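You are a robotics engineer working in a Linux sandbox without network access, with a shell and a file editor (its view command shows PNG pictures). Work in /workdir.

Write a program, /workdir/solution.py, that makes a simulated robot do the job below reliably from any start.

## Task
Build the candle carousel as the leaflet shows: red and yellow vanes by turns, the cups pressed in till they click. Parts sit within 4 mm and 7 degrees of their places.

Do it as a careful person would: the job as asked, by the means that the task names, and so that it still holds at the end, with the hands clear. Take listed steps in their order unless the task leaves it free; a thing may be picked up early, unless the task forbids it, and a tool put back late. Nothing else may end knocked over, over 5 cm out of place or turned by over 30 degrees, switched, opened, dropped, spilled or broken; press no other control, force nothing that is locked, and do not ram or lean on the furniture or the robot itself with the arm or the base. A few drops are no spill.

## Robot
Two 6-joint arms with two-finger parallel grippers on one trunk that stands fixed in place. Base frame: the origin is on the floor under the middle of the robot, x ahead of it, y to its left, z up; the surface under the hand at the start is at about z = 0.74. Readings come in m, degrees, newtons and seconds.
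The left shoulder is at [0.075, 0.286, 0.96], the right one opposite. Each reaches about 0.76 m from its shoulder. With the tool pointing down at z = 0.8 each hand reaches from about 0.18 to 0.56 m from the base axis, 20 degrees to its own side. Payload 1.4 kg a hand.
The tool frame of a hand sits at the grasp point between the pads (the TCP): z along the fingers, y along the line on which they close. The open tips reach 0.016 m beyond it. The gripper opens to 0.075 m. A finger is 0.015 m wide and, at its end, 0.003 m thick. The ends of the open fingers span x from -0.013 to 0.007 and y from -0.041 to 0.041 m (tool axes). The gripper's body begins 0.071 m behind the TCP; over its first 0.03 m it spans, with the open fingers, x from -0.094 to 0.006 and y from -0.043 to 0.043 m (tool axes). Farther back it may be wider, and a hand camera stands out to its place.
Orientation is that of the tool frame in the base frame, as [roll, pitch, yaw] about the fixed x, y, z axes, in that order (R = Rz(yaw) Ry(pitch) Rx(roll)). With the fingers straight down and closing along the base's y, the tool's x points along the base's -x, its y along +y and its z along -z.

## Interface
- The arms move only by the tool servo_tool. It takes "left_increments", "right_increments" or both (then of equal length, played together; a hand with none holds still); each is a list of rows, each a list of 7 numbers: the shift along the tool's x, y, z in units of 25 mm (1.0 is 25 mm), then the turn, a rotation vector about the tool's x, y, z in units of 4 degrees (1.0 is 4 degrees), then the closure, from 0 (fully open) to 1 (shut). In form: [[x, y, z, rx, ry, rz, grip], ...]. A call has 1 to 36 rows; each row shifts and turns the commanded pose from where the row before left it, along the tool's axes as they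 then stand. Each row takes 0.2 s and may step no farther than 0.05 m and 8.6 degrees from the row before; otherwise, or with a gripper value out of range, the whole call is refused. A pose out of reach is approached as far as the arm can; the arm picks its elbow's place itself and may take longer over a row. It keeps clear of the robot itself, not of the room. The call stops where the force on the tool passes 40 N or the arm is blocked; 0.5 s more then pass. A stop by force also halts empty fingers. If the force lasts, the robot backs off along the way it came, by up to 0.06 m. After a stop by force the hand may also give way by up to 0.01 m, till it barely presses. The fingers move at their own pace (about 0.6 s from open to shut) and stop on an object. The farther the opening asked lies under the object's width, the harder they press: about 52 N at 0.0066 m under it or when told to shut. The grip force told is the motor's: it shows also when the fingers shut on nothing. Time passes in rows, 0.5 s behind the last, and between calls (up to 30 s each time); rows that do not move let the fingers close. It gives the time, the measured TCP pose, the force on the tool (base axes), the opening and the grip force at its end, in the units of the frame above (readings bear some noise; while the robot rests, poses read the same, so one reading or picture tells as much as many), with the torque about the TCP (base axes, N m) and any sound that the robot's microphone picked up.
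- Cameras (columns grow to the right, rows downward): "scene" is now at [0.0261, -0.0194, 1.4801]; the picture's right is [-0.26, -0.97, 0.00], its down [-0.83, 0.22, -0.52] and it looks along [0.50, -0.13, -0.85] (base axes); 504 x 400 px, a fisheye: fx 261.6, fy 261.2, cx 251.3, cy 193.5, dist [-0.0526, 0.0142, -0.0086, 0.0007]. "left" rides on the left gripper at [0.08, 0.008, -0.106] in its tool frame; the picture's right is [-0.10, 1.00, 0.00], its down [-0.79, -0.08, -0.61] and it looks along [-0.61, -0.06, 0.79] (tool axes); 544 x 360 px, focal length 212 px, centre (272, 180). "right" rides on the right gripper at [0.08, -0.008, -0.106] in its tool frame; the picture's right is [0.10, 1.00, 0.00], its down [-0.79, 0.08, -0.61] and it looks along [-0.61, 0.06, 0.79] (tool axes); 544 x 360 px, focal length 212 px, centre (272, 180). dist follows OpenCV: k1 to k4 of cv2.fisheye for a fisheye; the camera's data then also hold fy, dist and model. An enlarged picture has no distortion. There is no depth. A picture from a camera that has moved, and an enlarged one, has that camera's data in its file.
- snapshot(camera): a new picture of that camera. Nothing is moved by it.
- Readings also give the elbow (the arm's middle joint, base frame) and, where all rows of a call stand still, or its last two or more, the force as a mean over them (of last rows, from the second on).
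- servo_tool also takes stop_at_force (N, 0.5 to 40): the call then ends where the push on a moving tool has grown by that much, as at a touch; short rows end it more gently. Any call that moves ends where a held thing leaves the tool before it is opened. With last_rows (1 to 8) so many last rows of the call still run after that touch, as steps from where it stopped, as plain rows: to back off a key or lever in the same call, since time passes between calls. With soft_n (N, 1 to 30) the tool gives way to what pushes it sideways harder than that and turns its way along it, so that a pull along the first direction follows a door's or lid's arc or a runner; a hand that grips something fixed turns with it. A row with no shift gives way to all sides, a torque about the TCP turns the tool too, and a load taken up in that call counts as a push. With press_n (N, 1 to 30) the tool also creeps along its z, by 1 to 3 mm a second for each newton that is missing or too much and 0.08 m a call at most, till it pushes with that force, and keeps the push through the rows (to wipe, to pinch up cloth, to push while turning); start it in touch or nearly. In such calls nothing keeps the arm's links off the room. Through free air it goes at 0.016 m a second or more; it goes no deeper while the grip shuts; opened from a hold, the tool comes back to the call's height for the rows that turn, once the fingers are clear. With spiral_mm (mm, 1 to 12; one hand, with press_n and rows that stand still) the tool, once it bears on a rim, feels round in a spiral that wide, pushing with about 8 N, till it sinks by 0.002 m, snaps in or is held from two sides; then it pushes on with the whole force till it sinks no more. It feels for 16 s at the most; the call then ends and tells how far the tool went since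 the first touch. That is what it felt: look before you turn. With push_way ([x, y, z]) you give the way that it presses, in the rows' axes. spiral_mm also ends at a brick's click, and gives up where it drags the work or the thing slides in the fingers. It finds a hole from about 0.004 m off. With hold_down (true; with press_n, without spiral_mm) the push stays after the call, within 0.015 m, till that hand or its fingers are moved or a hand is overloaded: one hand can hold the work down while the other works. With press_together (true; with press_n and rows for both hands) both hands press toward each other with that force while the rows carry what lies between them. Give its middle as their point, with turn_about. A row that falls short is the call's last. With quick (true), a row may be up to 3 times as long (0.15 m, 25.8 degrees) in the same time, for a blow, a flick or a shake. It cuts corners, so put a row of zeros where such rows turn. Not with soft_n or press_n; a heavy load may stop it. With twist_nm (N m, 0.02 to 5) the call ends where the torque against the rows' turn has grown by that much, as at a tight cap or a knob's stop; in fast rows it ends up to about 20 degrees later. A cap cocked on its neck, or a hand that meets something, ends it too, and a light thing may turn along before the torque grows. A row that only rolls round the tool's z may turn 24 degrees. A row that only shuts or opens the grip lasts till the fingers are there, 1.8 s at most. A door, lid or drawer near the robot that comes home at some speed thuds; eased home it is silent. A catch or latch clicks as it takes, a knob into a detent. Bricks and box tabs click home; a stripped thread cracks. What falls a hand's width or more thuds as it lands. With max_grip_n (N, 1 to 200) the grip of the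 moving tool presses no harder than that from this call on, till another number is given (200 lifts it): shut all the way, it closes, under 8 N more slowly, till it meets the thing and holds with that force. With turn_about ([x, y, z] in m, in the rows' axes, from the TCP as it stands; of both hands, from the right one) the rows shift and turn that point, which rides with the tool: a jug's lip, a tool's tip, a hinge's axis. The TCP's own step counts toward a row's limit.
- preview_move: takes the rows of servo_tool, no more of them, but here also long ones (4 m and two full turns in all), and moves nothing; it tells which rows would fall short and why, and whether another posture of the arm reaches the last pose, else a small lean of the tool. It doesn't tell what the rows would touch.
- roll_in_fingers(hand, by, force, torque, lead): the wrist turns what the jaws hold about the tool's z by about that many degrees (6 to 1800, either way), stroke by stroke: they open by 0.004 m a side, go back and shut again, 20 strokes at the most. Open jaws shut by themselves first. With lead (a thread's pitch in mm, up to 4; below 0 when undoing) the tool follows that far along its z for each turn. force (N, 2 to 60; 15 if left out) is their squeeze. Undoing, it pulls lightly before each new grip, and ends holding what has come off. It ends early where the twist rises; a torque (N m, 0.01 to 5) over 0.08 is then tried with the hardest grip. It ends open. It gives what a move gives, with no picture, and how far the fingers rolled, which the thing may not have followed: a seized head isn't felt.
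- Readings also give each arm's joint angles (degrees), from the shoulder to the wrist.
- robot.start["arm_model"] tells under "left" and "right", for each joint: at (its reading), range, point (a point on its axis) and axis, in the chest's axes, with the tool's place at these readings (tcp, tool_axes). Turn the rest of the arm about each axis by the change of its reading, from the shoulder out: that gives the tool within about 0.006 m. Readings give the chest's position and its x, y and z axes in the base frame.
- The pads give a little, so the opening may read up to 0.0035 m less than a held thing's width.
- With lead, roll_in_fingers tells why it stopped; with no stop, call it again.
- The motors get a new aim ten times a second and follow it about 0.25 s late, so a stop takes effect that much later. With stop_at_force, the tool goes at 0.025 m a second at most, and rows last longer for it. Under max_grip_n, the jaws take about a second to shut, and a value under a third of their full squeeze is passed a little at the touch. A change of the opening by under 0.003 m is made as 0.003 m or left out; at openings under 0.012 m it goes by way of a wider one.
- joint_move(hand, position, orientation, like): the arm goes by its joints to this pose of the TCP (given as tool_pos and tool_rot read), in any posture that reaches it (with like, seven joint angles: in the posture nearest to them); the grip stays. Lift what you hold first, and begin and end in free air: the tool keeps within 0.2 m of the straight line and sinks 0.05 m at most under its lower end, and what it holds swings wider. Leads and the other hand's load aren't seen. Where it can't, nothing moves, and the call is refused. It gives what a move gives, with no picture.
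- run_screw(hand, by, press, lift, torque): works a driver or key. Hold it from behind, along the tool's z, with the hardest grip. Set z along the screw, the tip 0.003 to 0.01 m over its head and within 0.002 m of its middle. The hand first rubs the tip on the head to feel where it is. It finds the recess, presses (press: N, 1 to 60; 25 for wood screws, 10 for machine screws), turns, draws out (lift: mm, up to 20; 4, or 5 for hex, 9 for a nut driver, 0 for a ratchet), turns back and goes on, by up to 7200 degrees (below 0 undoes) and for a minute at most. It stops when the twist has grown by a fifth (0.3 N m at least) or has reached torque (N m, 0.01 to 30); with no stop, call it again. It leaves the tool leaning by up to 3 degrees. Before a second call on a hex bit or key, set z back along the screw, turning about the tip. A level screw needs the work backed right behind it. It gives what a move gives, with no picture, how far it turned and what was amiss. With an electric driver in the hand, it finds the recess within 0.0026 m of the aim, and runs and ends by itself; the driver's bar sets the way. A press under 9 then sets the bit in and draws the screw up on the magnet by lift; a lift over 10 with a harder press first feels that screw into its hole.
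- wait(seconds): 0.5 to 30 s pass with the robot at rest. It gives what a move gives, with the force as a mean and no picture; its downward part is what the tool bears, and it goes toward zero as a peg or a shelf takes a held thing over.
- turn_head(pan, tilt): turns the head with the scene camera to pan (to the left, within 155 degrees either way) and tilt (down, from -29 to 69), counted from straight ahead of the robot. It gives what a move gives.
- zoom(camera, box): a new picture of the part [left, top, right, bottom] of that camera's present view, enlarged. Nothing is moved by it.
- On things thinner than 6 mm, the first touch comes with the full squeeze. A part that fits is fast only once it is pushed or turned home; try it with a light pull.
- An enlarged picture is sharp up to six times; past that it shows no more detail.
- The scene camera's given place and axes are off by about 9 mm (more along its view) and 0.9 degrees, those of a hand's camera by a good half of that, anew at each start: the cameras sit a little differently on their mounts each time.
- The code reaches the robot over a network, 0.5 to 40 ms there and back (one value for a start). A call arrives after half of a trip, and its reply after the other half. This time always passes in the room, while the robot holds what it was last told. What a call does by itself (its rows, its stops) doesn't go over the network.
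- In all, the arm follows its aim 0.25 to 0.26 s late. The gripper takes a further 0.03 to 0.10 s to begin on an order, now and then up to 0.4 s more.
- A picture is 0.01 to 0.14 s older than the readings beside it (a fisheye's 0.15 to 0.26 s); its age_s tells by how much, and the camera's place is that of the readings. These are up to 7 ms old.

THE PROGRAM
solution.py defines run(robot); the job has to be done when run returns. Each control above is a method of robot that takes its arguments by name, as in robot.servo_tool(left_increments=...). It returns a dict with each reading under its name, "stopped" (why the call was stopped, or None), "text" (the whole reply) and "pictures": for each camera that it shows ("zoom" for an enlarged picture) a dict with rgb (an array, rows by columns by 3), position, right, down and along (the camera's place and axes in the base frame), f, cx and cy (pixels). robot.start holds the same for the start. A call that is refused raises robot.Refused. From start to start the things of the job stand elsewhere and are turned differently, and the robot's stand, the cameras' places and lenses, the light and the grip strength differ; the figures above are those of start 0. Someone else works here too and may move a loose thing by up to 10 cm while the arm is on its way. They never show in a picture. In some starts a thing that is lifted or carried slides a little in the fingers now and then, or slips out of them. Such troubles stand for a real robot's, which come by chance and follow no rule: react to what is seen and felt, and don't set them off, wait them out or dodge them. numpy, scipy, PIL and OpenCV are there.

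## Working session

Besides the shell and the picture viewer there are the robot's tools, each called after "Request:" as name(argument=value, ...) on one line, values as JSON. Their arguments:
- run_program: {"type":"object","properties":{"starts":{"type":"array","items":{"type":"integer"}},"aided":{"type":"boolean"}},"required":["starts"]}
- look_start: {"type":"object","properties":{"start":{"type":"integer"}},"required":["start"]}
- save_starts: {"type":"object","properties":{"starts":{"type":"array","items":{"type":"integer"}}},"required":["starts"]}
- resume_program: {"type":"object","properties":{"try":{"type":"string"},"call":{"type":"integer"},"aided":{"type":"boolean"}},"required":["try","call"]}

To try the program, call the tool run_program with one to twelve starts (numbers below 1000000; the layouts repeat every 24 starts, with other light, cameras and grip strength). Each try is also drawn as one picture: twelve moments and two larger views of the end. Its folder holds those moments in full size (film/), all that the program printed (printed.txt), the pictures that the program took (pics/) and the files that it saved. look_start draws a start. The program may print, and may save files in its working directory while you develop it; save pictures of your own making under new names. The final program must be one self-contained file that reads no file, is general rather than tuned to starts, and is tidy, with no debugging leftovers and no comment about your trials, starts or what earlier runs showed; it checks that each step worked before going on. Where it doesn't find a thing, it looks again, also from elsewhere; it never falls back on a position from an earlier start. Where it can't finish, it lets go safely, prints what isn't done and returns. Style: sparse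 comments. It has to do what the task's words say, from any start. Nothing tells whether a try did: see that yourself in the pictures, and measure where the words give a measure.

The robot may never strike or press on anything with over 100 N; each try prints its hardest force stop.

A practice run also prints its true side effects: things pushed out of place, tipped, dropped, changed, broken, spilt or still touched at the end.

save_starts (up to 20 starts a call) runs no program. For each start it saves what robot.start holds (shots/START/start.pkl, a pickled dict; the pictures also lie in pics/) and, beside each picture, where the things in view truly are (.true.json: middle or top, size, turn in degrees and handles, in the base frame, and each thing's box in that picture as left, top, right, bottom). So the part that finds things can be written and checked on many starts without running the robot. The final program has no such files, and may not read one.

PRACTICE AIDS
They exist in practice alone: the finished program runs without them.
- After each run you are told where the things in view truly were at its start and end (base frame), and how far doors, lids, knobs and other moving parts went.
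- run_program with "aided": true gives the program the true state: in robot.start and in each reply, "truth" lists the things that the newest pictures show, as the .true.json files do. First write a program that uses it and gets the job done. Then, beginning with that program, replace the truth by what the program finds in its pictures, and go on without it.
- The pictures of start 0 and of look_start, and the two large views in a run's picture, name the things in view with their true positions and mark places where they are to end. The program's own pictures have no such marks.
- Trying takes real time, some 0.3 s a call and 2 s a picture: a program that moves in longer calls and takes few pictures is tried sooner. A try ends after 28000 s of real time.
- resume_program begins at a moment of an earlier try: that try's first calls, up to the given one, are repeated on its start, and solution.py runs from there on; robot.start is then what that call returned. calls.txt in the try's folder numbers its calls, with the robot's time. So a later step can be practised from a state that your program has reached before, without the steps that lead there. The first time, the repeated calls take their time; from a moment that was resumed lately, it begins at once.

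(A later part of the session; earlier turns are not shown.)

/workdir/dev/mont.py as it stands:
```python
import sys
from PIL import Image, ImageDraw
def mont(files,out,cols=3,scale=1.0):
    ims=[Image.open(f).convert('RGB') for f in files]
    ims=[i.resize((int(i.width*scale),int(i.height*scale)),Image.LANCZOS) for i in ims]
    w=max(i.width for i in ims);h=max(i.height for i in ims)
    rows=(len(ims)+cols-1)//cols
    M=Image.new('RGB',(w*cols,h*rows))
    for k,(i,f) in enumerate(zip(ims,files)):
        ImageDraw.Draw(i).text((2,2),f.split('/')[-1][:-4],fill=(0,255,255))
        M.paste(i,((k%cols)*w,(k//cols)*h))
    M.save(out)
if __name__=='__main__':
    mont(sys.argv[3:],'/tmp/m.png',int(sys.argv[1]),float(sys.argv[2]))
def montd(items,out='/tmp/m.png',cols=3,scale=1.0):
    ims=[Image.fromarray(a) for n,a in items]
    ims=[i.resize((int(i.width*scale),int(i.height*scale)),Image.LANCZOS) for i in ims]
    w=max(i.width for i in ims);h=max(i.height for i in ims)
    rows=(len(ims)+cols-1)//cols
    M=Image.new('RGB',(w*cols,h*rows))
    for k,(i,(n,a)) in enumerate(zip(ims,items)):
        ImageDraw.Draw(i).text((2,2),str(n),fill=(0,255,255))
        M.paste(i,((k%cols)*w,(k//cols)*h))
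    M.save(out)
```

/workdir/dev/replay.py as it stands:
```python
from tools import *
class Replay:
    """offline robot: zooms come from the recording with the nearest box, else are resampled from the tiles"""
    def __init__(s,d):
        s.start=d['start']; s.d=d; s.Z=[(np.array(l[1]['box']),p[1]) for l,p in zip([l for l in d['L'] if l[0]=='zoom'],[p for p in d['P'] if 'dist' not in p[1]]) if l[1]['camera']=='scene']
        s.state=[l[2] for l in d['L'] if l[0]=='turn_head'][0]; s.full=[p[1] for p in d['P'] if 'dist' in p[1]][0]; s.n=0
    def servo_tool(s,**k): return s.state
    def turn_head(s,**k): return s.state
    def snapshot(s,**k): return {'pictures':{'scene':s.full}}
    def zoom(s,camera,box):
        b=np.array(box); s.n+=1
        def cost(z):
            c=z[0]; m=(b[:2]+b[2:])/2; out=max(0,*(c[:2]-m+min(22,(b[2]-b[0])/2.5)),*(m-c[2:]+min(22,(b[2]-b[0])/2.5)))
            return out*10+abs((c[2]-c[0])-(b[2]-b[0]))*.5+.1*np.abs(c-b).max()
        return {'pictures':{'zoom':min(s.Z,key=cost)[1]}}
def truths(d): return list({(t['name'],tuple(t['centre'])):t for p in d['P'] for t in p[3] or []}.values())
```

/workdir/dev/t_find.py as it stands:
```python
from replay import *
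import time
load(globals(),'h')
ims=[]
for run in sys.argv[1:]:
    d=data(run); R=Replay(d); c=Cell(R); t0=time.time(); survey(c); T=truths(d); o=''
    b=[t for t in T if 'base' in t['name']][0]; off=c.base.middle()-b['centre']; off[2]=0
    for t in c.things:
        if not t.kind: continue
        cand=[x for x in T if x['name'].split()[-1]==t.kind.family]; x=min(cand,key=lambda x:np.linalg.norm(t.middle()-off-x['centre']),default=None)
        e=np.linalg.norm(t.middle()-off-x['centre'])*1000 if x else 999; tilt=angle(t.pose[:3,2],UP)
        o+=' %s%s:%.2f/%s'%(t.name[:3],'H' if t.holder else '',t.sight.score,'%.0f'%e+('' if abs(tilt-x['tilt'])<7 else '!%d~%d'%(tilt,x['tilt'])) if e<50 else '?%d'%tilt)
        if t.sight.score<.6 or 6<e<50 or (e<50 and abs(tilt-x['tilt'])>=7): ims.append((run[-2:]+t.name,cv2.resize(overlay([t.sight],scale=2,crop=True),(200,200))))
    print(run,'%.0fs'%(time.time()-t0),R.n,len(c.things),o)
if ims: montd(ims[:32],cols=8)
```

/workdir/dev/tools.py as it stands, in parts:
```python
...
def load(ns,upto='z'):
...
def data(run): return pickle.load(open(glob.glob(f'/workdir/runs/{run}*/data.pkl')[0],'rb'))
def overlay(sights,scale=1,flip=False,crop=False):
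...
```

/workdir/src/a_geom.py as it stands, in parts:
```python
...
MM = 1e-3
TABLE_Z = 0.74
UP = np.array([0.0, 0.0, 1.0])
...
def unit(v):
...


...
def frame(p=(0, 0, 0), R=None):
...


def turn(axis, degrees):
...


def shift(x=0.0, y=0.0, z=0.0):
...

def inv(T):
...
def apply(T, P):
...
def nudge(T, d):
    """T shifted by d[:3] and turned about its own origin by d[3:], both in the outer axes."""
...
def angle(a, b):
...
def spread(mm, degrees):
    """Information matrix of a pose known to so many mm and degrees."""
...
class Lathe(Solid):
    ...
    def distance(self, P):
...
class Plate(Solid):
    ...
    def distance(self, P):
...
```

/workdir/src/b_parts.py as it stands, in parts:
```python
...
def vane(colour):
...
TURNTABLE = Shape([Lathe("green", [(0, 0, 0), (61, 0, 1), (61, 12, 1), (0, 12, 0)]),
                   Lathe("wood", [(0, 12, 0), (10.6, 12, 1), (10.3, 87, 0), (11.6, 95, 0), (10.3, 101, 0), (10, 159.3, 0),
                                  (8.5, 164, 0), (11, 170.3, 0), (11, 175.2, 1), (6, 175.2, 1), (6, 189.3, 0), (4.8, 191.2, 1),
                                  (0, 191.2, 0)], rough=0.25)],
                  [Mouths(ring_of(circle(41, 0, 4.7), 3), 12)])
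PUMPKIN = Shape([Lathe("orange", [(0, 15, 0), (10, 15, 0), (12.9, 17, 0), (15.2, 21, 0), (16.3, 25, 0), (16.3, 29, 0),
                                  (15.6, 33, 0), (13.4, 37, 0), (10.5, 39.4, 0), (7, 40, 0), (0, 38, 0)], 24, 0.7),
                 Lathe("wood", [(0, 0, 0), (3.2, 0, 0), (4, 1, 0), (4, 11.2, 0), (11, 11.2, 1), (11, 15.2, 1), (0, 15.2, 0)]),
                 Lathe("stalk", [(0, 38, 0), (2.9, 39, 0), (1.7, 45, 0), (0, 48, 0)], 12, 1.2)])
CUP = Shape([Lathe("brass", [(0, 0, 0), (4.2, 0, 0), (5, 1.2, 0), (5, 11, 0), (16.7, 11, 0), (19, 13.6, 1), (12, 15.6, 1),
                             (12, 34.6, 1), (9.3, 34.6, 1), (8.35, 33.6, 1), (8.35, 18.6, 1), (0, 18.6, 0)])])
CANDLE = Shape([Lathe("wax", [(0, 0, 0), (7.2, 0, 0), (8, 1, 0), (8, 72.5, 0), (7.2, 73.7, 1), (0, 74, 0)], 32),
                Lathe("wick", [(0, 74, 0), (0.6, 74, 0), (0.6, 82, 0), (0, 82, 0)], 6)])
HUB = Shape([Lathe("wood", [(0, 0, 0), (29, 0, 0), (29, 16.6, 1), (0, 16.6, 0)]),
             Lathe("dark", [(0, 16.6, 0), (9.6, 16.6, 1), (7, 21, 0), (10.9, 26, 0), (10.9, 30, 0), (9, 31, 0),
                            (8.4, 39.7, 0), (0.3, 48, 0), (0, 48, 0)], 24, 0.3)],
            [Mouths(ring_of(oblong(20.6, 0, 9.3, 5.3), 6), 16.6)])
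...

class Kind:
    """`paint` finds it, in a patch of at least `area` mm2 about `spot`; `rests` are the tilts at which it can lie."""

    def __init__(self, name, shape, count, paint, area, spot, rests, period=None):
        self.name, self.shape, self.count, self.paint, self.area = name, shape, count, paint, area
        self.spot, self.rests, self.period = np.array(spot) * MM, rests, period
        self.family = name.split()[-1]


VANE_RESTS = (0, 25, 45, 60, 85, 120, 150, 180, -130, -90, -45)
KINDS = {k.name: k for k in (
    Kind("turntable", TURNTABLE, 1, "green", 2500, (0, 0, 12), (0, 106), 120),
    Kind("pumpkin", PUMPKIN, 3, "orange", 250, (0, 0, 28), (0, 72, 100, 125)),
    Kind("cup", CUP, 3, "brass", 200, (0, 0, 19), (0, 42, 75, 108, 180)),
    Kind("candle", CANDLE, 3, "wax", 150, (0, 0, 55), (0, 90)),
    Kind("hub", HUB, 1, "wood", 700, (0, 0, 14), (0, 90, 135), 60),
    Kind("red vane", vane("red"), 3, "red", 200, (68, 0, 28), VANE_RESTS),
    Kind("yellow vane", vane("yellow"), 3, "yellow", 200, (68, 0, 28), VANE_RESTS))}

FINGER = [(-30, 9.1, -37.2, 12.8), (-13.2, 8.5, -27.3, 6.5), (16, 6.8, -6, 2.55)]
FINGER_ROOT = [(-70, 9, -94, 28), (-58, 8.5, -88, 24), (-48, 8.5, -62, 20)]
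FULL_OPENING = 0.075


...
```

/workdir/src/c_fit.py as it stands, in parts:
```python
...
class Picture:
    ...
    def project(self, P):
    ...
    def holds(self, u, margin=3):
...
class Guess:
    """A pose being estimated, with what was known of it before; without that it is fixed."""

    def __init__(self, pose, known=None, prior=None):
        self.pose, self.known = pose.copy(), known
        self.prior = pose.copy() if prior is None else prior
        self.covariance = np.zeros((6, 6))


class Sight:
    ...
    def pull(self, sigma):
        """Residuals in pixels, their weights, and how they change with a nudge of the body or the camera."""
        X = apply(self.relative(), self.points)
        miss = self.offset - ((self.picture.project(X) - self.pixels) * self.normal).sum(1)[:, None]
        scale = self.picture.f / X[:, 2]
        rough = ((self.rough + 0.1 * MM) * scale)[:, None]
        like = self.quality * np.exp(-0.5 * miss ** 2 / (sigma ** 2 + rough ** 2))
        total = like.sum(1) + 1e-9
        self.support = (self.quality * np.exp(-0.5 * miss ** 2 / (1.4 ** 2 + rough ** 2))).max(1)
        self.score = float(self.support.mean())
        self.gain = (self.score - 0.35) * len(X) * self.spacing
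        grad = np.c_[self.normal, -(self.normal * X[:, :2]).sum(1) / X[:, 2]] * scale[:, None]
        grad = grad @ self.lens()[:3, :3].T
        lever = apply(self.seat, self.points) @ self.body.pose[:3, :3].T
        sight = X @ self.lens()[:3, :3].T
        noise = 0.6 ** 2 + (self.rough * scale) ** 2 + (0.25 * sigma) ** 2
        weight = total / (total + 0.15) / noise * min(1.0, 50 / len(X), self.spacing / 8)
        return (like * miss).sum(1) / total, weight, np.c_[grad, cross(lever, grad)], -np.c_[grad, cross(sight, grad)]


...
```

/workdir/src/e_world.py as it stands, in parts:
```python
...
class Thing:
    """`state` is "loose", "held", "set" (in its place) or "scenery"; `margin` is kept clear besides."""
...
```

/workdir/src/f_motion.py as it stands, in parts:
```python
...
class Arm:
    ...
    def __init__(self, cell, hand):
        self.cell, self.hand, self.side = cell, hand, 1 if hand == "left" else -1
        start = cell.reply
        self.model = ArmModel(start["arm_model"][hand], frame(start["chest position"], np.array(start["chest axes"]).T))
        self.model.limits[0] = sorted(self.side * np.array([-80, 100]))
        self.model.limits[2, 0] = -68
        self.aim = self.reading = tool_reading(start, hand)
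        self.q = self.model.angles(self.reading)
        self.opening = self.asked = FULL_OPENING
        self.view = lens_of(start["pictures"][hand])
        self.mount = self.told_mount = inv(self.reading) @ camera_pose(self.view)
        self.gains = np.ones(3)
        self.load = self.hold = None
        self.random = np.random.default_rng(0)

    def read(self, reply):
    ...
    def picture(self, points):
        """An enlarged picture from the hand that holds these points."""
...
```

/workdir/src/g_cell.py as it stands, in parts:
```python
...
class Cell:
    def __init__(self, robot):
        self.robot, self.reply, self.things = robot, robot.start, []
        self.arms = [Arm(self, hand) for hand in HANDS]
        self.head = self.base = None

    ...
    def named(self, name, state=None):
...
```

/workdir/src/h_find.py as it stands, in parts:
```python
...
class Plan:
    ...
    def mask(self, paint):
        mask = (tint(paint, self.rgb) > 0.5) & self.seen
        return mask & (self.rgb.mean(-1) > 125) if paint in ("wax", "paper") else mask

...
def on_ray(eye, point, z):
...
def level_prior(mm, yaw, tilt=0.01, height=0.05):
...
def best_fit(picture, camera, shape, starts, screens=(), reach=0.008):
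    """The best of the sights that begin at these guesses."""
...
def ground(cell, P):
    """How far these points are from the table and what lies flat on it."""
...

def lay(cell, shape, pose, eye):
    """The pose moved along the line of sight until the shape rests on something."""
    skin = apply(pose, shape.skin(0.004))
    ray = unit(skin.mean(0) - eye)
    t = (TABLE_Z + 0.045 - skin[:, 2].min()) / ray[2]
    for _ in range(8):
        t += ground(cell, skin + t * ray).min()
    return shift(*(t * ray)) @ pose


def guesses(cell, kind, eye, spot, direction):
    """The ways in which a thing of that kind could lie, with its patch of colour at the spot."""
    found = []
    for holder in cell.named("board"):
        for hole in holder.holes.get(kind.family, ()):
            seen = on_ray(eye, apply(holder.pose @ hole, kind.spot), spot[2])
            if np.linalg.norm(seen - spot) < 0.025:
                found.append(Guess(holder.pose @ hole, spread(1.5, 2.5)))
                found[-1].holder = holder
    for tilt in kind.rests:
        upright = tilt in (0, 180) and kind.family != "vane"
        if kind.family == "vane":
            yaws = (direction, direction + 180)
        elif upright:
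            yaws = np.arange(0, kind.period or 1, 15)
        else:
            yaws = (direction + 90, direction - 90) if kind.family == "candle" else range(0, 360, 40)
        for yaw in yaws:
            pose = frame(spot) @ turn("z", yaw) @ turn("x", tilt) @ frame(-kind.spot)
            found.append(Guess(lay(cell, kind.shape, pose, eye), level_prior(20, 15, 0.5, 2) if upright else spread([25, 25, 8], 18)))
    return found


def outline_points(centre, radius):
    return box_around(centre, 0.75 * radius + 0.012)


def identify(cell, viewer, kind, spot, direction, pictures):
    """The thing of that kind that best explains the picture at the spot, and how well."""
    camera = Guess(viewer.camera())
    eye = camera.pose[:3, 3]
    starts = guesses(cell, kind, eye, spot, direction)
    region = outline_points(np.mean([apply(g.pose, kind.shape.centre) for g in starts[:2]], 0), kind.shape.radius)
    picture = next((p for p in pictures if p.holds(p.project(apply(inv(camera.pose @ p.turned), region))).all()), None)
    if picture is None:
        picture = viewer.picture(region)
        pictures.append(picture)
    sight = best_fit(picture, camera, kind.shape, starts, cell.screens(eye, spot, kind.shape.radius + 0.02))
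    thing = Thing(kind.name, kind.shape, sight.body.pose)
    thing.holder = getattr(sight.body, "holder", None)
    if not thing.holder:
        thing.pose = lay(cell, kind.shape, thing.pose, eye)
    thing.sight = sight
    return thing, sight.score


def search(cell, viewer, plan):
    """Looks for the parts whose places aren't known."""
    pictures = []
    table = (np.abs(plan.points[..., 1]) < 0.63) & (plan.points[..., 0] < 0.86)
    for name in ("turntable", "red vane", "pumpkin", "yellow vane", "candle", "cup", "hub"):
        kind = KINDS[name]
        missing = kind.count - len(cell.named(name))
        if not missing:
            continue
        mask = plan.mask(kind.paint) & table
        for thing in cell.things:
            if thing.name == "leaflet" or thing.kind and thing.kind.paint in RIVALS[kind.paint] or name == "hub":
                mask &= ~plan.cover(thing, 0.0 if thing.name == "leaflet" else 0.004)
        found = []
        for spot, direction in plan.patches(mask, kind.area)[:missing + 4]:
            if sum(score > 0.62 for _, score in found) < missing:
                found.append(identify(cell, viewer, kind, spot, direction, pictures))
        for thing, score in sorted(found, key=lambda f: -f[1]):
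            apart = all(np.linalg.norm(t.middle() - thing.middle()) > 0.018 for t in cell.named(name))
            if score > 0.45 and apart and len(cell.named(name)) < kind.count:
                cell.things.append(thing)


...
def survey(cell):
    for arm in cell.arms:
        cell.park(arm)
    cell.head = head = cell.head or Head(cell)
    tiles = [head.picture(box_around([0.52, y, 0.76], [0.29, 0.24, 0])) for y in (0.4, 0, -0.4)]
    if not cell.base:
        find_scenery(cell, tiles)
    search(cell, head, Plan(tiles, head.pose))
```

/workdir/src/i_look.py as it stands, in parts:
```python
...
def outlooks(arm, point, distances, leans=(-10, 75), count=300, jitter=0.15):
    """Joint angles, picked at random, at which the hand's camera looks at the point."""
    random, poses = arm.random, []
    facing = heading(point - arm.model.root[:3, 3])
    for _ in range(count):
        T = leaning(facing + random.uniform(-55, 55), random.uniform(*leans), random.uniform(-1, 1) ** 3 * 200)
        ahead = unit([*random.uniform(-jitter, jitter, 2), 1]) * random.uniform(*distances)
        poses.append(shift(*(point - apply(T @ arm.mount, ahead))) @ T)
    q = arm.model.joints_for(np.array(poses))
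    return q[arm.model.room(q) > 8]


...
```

View /tmp/m.png

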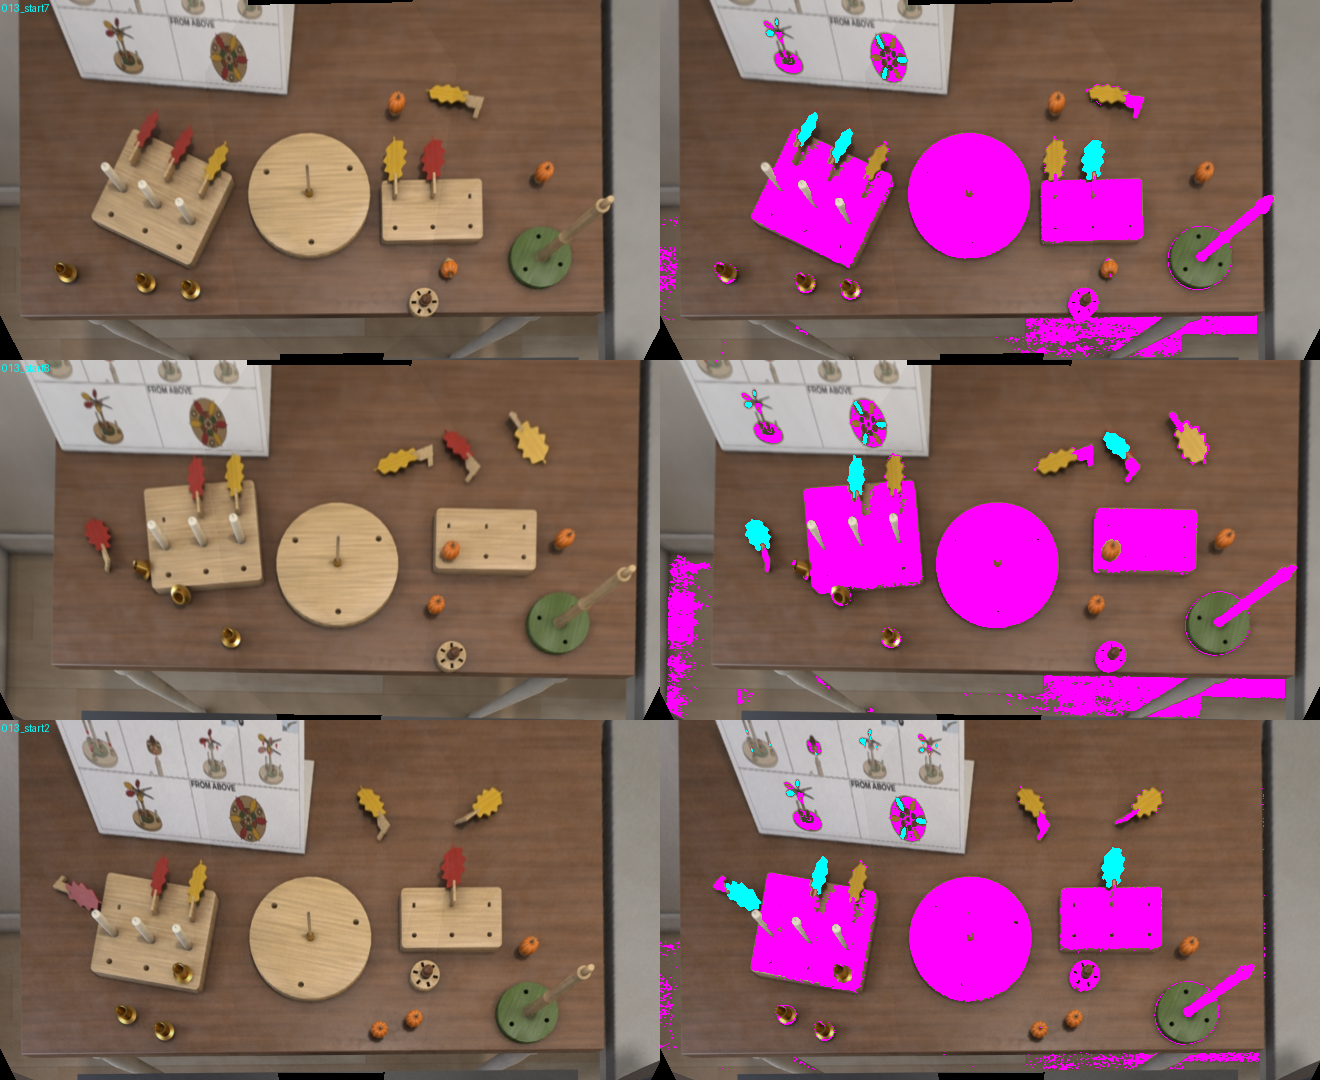

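```bash
cd /workdir && cat > dev/ed.py <<'E'
def sub(f,a,b,n=1):
    import glob
    f=glob.glob('/workdir/src/%s_*.py'%f)[0] if len(f)==1 else f
    s=open(f).read(); assert a in s,(f,a); open(f,'w').write(s.replace(a,b) if n==0 else s.replace(a,b,n))
def block(f,start,end,new):
    """replace from `start` up to (not including) `end`; end=None: to the file's end"""
    import glob
    f=glob.glob('/workdir/src/%s_*.py'%f)[0] if len(f)==1 else f
    s=open(f).read(); i=s.index(start); j=len(s) if end is None else s.index(end,i+1); open(f,'w').write(s[:i]+new+s[j:])
E
cd dev && python3 - <<'E'
from ed import *
sub('c','''    def __init__(self, pose, known=None, prior=None):
        self.pose, self.known = pose.copy(), known
        self.prior = pose.copy() if prior is None else prior
''','''    def __init__(self, pose, known=None, favour=0.0, holder=None):
        self.pose, self.prior, self.known = pose.copy(), pose.copy(), known
        self.favour, self.holder = favour, holder
''')
sub('c','self.gain = (self.score - 0.35)','self.gain = (self.score + self.body.favour - 0.35)')
sub('h','''        return mask & (self.rgb.mean(-1) > 125) if paint in ("wax", "paper") else mask''','''        return mask & (self.rgb.mean(-1) > {"wax": 125, "paper": 125, "wood": 112}.get(paint, 0))''')
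block('h','def guesses(','def outline_points','''def guesses(cell, kind, eye, spot, direction):
    """The ways in which a thing of that kind could lie, with its patch of colour at the spot."""
    found = []
    for holder in cell.named("board"):
        for hole in holder.holes.get(kind.family, ()):
            seen = on_ray(eye, apply(holder.pose @ hole, kind.spot), spot[2])
            if np.linalg.norm(seen - spot) < 0.025:
                found.append(Guess(holder.pose @ hole, spread(1.8, 2.5), 0.12, holder))
    for i, (roll, pitch) in enumerate(kind.rests + kind.leanings):
        upright = roll in (0, 180) and kind.family != "vane"
        if kind.family == "vane":
            yaws = (direction, direction + 180)
        elif upright:
            yaws = np.arange(0, kind.period or 1, 15)
        else:
            yaws = (direction + 90, direction - 90) if kind.family == "candle" else range(0, 360, 40)
        known, favour = spread([25, 25, 8], 18), 0.0
        if i < len(kind.rests):
            known, favour = (level_prior(20, 15, 0.5, 2), 0.08) if upright else (level_prior(20, 18, 2.5, 2), 0.04)
        for yaw in yaws:
            pose = frame(spot) @ turn("z", yaw) @ turn("y", pitch) @ turn("x", roll) @ frame(-kind.spot)
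            found.append(Guess(lay(cell, kind.shape, pose, eye), known, favour))
    return found


''')
sub('h','thing.holder = getattr(sight.body, "holder", None)','thing.holder = sight.body.holder')
sub('h','    thing.sight = sight\n    return thing, sight.score','    thing.sight = sight  #D\n    return thing, sight.score + sight.body.favour')
block('b','class Kind:','FINGER = ','''class Kind:
    """`paint` finds it, in a patch of at least `area` mm2 about `spot`. It lies at one of the `rests`, given as roll and
    pitch, or near one of the `leanings`; a turn by `period` about its axis doesn't show."""

    def __init__(self, name, shape, count, paint, area, spot, rests, leanings, period=None):
        self.name, self.shape, self.count, self.paint, self.area = name, shape, count, paint, area
        self.spot, self.period, self.family = np.array(spot) * MM, period, name.split()[-1]
        self.rests, self.leanings = ([r if np.ndim(r) else (r, 0) for r in rolls] for rolls in (rests, leanings))


VANE_LIES = ([(41, 10.5), (-140, 2)],
             [(0, 0), (25, 5), (50, 5), (85, 5), (120, 0), (150, 0), (180, 0), (-130, 0), (-90, 0), (-45, 10), (30, -15), (60, -15),
              (100, -15), (-120, -15), (-170, -15)])
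KINDS = {k.name: k for k in (
    Kind("turntable", TURNTABLE, 1, "green", 2500, (0, 0, 12), (0, 106), (), 120),
    Kind("pumpkin", PUMPKIN, 3, "orange", 250, (0, 0, 28), (0, 72), (100, 125)),
    Kind("cup", CUP, 3, "brass", 200, (0, 0, 19), (0, 42, 108, 180), (25, 75)),
    Kind("candle", CANDLE, 3, "wax", 150, (0, 0, 55), (0, 90), (75, 105)),
    Kind("hub", HUB, 1, "wood", 700, (0, 0, 14), (0, 90, 130), (), 60),
    Kind("red vane", vane("red"), 3, "red", 200, (68, 0, 28), *VANE_LIES),
    Kind("yellow vane", vane("yellow"), 3, "yellow", 200, (68, 0, 28), *VANE_LIES))}

''')
E
cat > t_rest.py <<'E'
from tools import *
load(globals(),'c')
from scipy.spatial import ConvexHull
for n,k in KINDS.items():
    S=k.shape; g=np.stack(np.meshgrid(*[np.arange(c-h,c+h,.0007) for c,h in zip(S.centre,S.half)] if n!='turntable' else [np.arange(c-h,c+h,.002) for c,h in zip(S.centre,S.half)]),-1).reshape(-1,3)
    com=g[S.distance(g)<0].mean(0); V=np.vstack([s.vertices for s in S.solids]); H=ConvexHull(V); out={}
    rnd=np.random.default_rng(0)
    for d in unit(rnd.normal(size=(300,3))):
        for it in range(400):
            h=(V-com)@d; w=np.exp((h-h.max())/.0002); p=(w@(V-com))/w.sum(); d=unit(d-(p-d*(p@d))*(3 if it<300 else .5)*(.05/S.radius))
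        up=-d; key=(int(round(np.degrees(np.arctan2(up[1],up[2]))/3)*3),int(round(np.degrees(-np.arcsin(up[0]))/3)*3)) if 'vane' in n else int(round(angle(up,UP)/3)*3); out[key]=out.get(key,0)+1
    print(n,com*1000,sorted(out.items(),key=lambda x:-x[1])[:8])
    if n=='red vane': break
E
python3 t_rest.py; python3 t_find.py 013_start2 013_start3 013_start6 013_start7 013_start8 013_start11 014_start1 014_start4
```

```text
turntable [ 0.   -0.   34.79] [(108, 122), (105, 108), (0, 70)]
pumpkin [ 0.    0.   25.76] [(69, 245), (138, 55)]
cup [ 0.    0.   17.83] [(108, 156), (42, 119), (180, 24), (0, 1)]
candle [ 0.02  0.02 37.06] [(90, 299), (0, 1)]
hub [ 0.03  0.03 11.31] [(132, 123), (0, 95), (90, 82)]
red vane [39.26  0.07 23.99] [((-144, 0), 170), ((54, 6), 126), ((-144, 3), 4)]
013_start2 15s 13 20  tur:0.81/5 redH:0.80/6 redH:0.79/3 pum:0.76/3 pum:0.73/3 pum:0.69/6 yelH:0.83/2 yel:0.80/5 yel:0.83/4 canH:0.71/2 canH:0.70/3 canH:0.69/3 cupH:0.73/?0 cup:0.76/?0 cup:0.74/3 hub:0.87/3
013_start3 13s 11 21  tur:0.80/7 redH:0.84/8 redH:0.78/6 red:0.75/9 pum:0.74/7 pum:0.66/6 pum:0.66/5 yelH:0.88/8 yelH:0.81/6 yel:0.83/5 canH:0.71/7 canH:0.70/7 canH:0.69/8 cup:0.76/?0 cup:0.74/9 cup:0.74/?0 hub:0.86/7
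013_start6 14s 13 21  tur:0.80/6 redH:0.80/4 redH:0.77/6 red:0.84/14!138~42 pum:0.74/4 pum:0.78/4 pum:0.71/4 yelH:0.83/6 yel:0.84/5 yel:0.83/5 canH:0.71/5 canH:0.71/5 canH:0.69/6 cupH:0.72/?0 cup:0.75/?0 cup:0.74/6 hub:0.87/3
013_start7 15s 12 21  tur:0.80/5 redH:0.79/5 redH:0.75/1 redH:0.73/2 pum:0.74/3 pum:0.66/3 pum:0.66/5 yelH:0.85/4 yelH:0.82/1 yel:0.91/3 canH:0.71/2 canH:0.71/3 canH:0.69/2 cup:0.75/?0 cup:0.74/?0 cup:0.71/3 hub:0.89/4
013_start8 15s 15 21  tur:0.77/7 redH:0.78/9 red:0.83/9 red:0.55/19 pum:0.75/3 pumH:0.65/2 pum:0.63/7 yelH:0.80/7 yel:0.90/3 yel:0.85/9 canH:0.71/6 canH:0.70/6 canH:0.69/7 cup:0.73/?0 cup:0.75/?41 cup:0.54/22 hub:0.91/4
013_start11 15s 13 21  tur:0.83/2 redH:0.78/2 redH:0.78/3 redH:0.77/2 pum:0.75/1 pum:0.74/2 pum:0.66/3 yelH:0.85/3 yelH:0.81/2 yel:0.83/2 canH:0.72/2 canH:0.71/2 canH:0.70/1 cup:0.76/?0 cup:0.79/1 cup:0.74/?0 hub:0.89/1
014_start1 12s 11 21  tur:0.79/5 redH:0.79/5 redH:0.78/2 red:0.78/3 pum:0.76/3 pum:0.71/3 pum:0.69/4 yelH:0.82/6 yelH:0.82/2 yelH:0.81/3 canH:0.74/2 canH:0.74/2 canH:0.70/3 cup:0.70/4 cup:0.70/?0 cup:0.69/?0 hub:0.81/5
014_start4 11s 13 21  tur:0.79/3 redH:0.79/3 redH:0.76/4 red:0.78/3 pum:0.73/2 pumH:0.66/2 pum:0.65/2 yelH:0.85/3 yelH:0.81/3 yel:0.83/3 canH:0.70/2 canH:0.70/2 canH:0.69/2 cupH:0.73/?0 cup:0.73/?0 cup:0.73/3 hub:0.87/1
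```

```bash
cd /workdir/dev && cat > t_bad.py <<'E'
from replay import *
load(globals(),'h')
ims=[]; _id=identify
def identify(*a):
    t,s=_id(*a)
    if t.sight.score<.6 or (run=='013_start6' and 'red' in t.name and not t.holder):
        im=np.clip(t.sight.picture.rgb,0,255).astype(np.uint8); u=t.sight.pixels; lo=np.maximum(u.min(0)-30,0).astype(int); hi=(u.max(0)+30).astype(int)
        ims.append(('%s %s %.2f'%(run[-2:],t.name,t.sight.score),cv2.resize(overlay([t.sight],scale=2,crop=True),(300,300)))); ims.append(('',cv2.resize(im[lo[1]:hi[1],lo[0]:hi[0]],(300,300),interpolation=cv2.INTER_CUBIC)))
    return t,s
for run in sys.argv[1:]:
    d=data(run); c=Cell(Replay(d)); survey(c); print([(t['name'],t['centre'],t['tilt'],t['yaw'],t['foot_top_z']) for t in truths(d) if t['tilt']>5])
montd(ims,cols=4)
E
python3 t_bad.py 013_start2 013_start6 013_start8
```

```text
[('red leaf vane', [0.553, 0.494, 0.755], 77, -113.0, [0.721, 0.789]), ('yellow leaf vane', [0.718, -0.095, 0.747], 42, 27.0, [0.706, 0.787]), ('yellow leaf vane', [0.724, -0.316, 0.747], 42, -48.0, [0.706, 0.787])]
[('peg pumpkin', [0.429, -0.245, 0.754], 73, -108.0, [0.726, 0.783]), ('red leaf vane', [0.545, 0.464, 0.747], 42, -11.0, [0.706, 0.787]), ('yellow leaf vane', [0.772, -0.174, 0.747], 42, 26.0, [0.706, 0.787]), ('yellow leaf vane', [0.713, -0.336, 0.747], 42, -64.0, [0.706, 0.787])]
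[('red leaf vane', [0.529, 0.479, 0.747], 42, 27.0, [0.706, 0.787]), ('yellow leaf vane', [0.701, -0.135, 0.747], 42, 104.0, [0.706, 0.787]), ('red leaf vane', [0.724, -0.247, 0.747], 42, 33.0, [0.706, 0.787]), ('yellow leaf vane', [0.756, -0.388, 0.748], 53, -137.0, [0.712, 0.784]), ('candle cup', [0.471, 0.383, 0.756], 42, 62.0, [0.726, 0.786])]
```

View /tmp/m.png

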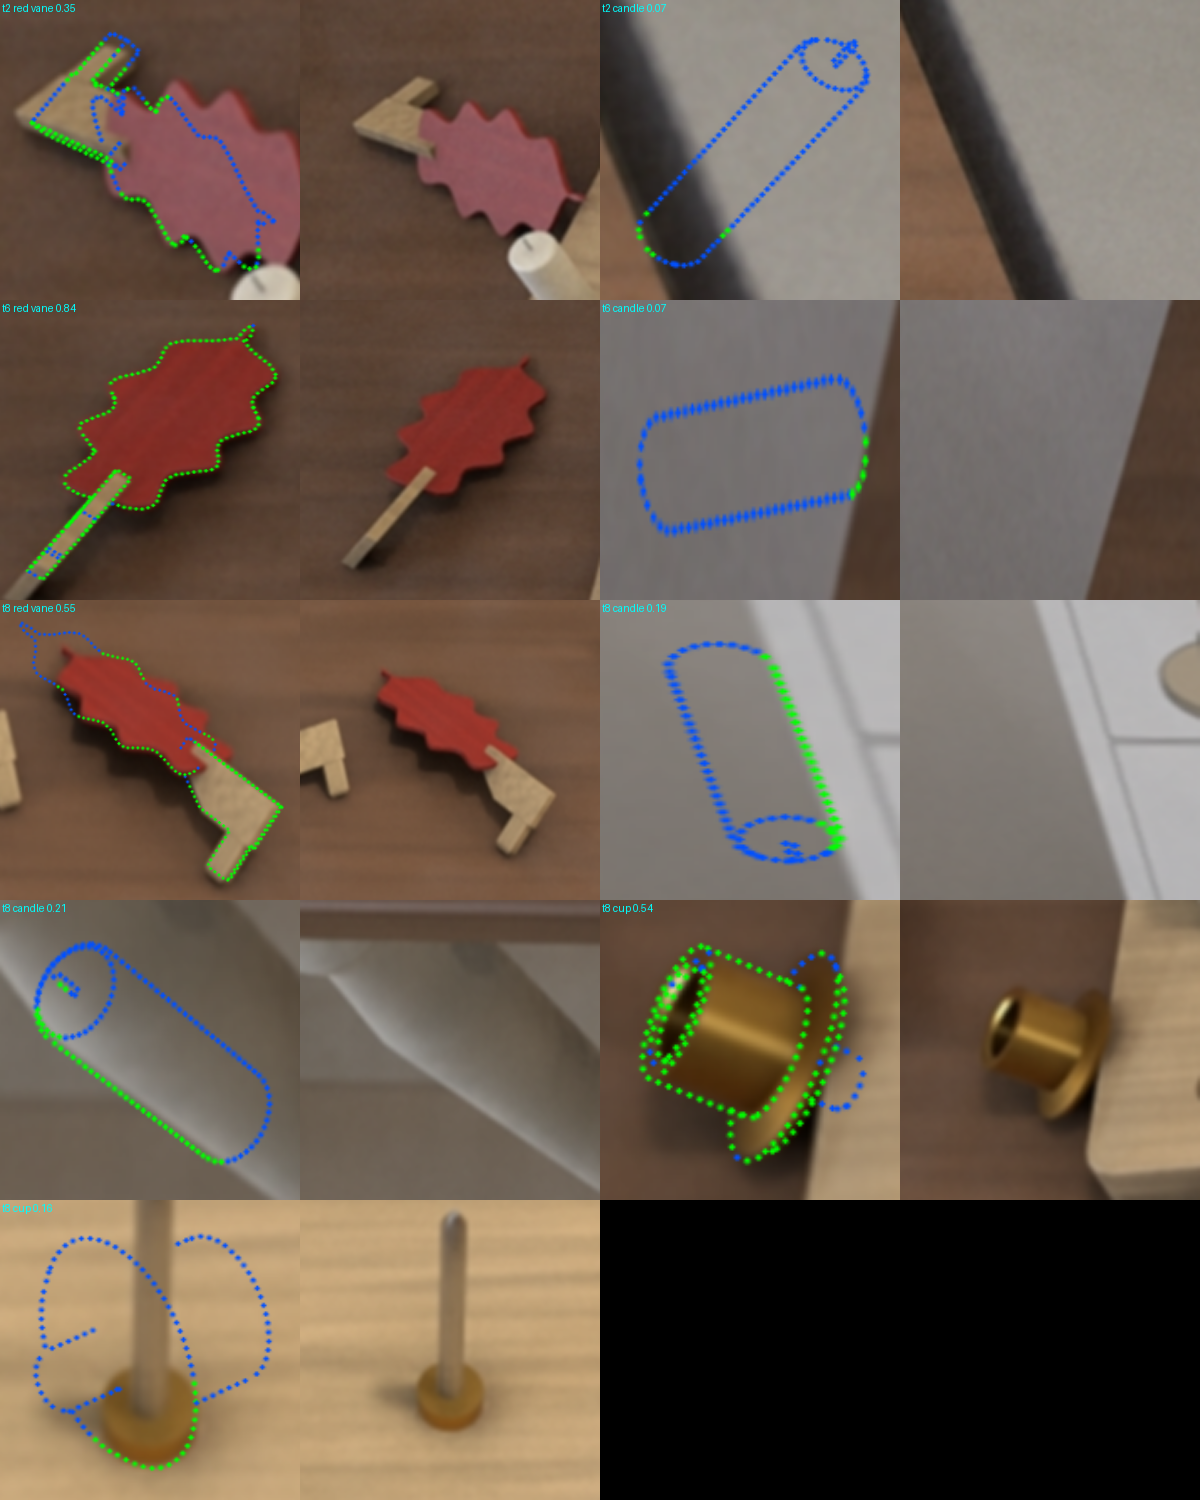

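```bash
cd /workdir/dev && python3 - <<'E'
from ed import *
sub('b','VANE_LIES = ([(41, 10.5), (-140, 2)],','VANE_LIES = ([(41, 10.5), (53, 6)],')
sub('b','(25, 5), (50, 5), (85, 5), (120, 0), (150, 0), (180, 0), (-130, 0),','(25, 5), (85, 5), (120, 0), (150, 0), (180, 0), (-144, 0),')
sub('b','(0, 72), (100, 125)),','(0, 72), (100, 138)),')
sub('b','(0, 90, 130)','(0, 90, 132)')
block('h','def lay(','def guesses','''def lay(cell, shape, pose, eye):
    """The pose moved along the line of sight until the shape rests on something."""
    skin = apply(pose, shape.skin(0.004))
    ray = unit(skin.mean(0) - eye)
    t = (TABLE_Z - skin[:, 2].min()) / ray[2]
    if ground(cell, skin + t * ray).min() < -0.005:
        t += 0.045 / ray[2]
        for _ in range(8):
            t += ground(cell, skin + t * ray).min()
    return shift(*(t * ray)) @ pose


''')
block('h','def identify(','def search','''def explain(cell, picture, camera, kind, starts, eye, but=()):
    """The sight that best explains the picture; while that is poor, guesses are varied at random."""
    middle = apply(starts[0].pose, kind.shape.centre)
    screens = cell.screens(camera.pose[:3, 3], middle, kind.shape.radius + 0.02, but)
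    sight = best_fit(picture, camera, kind.shape, starts, screens)
    for _ in range(3):
        if 0.25 < sight.score < (0.72 if kind.family == "vane" else 0.58):
            varied = []
            for i in range(36):
                pose = (starts[cell.random.integers(len(starts))].prior if i % 2 else sight.body.pose) @ frame(kind.spot)
                pose = nudge(pose, cell.random.normal(size=6) * [0.005, 0.005, 0, 0.2, 0.2, 0.2]) @ frame(-kind.spot)
                varied.append(Guess(lay(cell, kind.shape, pose, eye), spread([25, 25, 8], 18)))
            sight = max(sight, best_fit(picture, camera, kind.shape, varied, screens, 0.012), key=lambda s: s.gain)
    return sight


def identify(cell, kind, spot, direction, pictures):
    """The thing of that kind that best explains the head's picture at the spot, and how well."""
    camera = Guess(cell.head.camera())
    eye = camera.pose[:3, 3]
    starts = guesses(cell, kind, eye, spot, direction)
    region = outline_points(np.mean([apply(g.pose, kind.shape.centre) for g in starts[:2]], 0), kind.shape.radius)
    picture = next((p for p in pictures if p.holds(p.project(apply(inv(camera.pose @ p.turned), region))).all()), None)
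    if picture is None:
        picture = cell.head.picture(region)
        pictures.append(picture)
    sight = explain(cell, picture, camera, kind, starts, eye)
    thing = Thing(kind.name, kind.shape, sight.body.pose)
    thing.holder = sight.body.holder
    if not thing.holder:
        thing.pose = lay(cell, kind.shape, thing.pose, eye)
    thing.sight = sight  #D
    return thing, sight.score + sight.body.favour


''')
sub('h','def search(cell, viewer, plan):','def search(cell, plan):')
sub('h','identify(cell, viewer, kind,','identify(cell, kind,')
sub('h','search(cell, head, Plan','search(cell, Plan')
sub('g','self.head = self.base = None','self.head = self.base = self.plan = None\n        self.random = np.random.default_rng(0)')
sub('f','        self.random = np.random.default_rng(0)\n','')
sub('f','self.random','self.cell.random',0)
sub('i','arm.random','arm.cell.random')
E
python3 t_find.py 013_start2 013_start6 013_start8
```

```text
013_start2 13s 13 21  tur:0.81/5 redH:0.80/6 redH:0.79/3 red:0.75/5 pum:0.76/3 pum:0.73/3 pum:0.69/6 yelH:0.83/2 yel:0.80/5 yel:0.83/4 canH:0.71/2 canH:0.70/3 canH:0.69/3 cupH:0.73/?0 cup:0.76/?0 cup:0.74/3 hub:0.87/3
013_start6 13s 13 21  tur:0.80/6 redH:0.80/4 redH:0.77/6 red:0.87/7 pum:0.74/4 pum:0.78/4 pum:0.71/4 yelH:0.83/6 yel:0.84/5 yel:0.83/5 canH:0.71/5 canH:0.71/5 canH:0.69/6 cupH:0.72/?0 cup:0.75/?0 cup:0.74/6 hub:0.87/3
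013_start8 18s 15 21  tur:0.77/7 redH:0.78/9 red:0.83/9 red:0.83/6 pum:0.75/3 pumH:0.65/2 pum:0.63/7 yel:0.90/4 yelH:0.80/7 yel:0.85/9 canH:0.71/6 canH:0.70/6 canH:0.69/7 cup:0.73/?0 cup:0.75/?41 cup:0.56/7 hub:0.91/4
```

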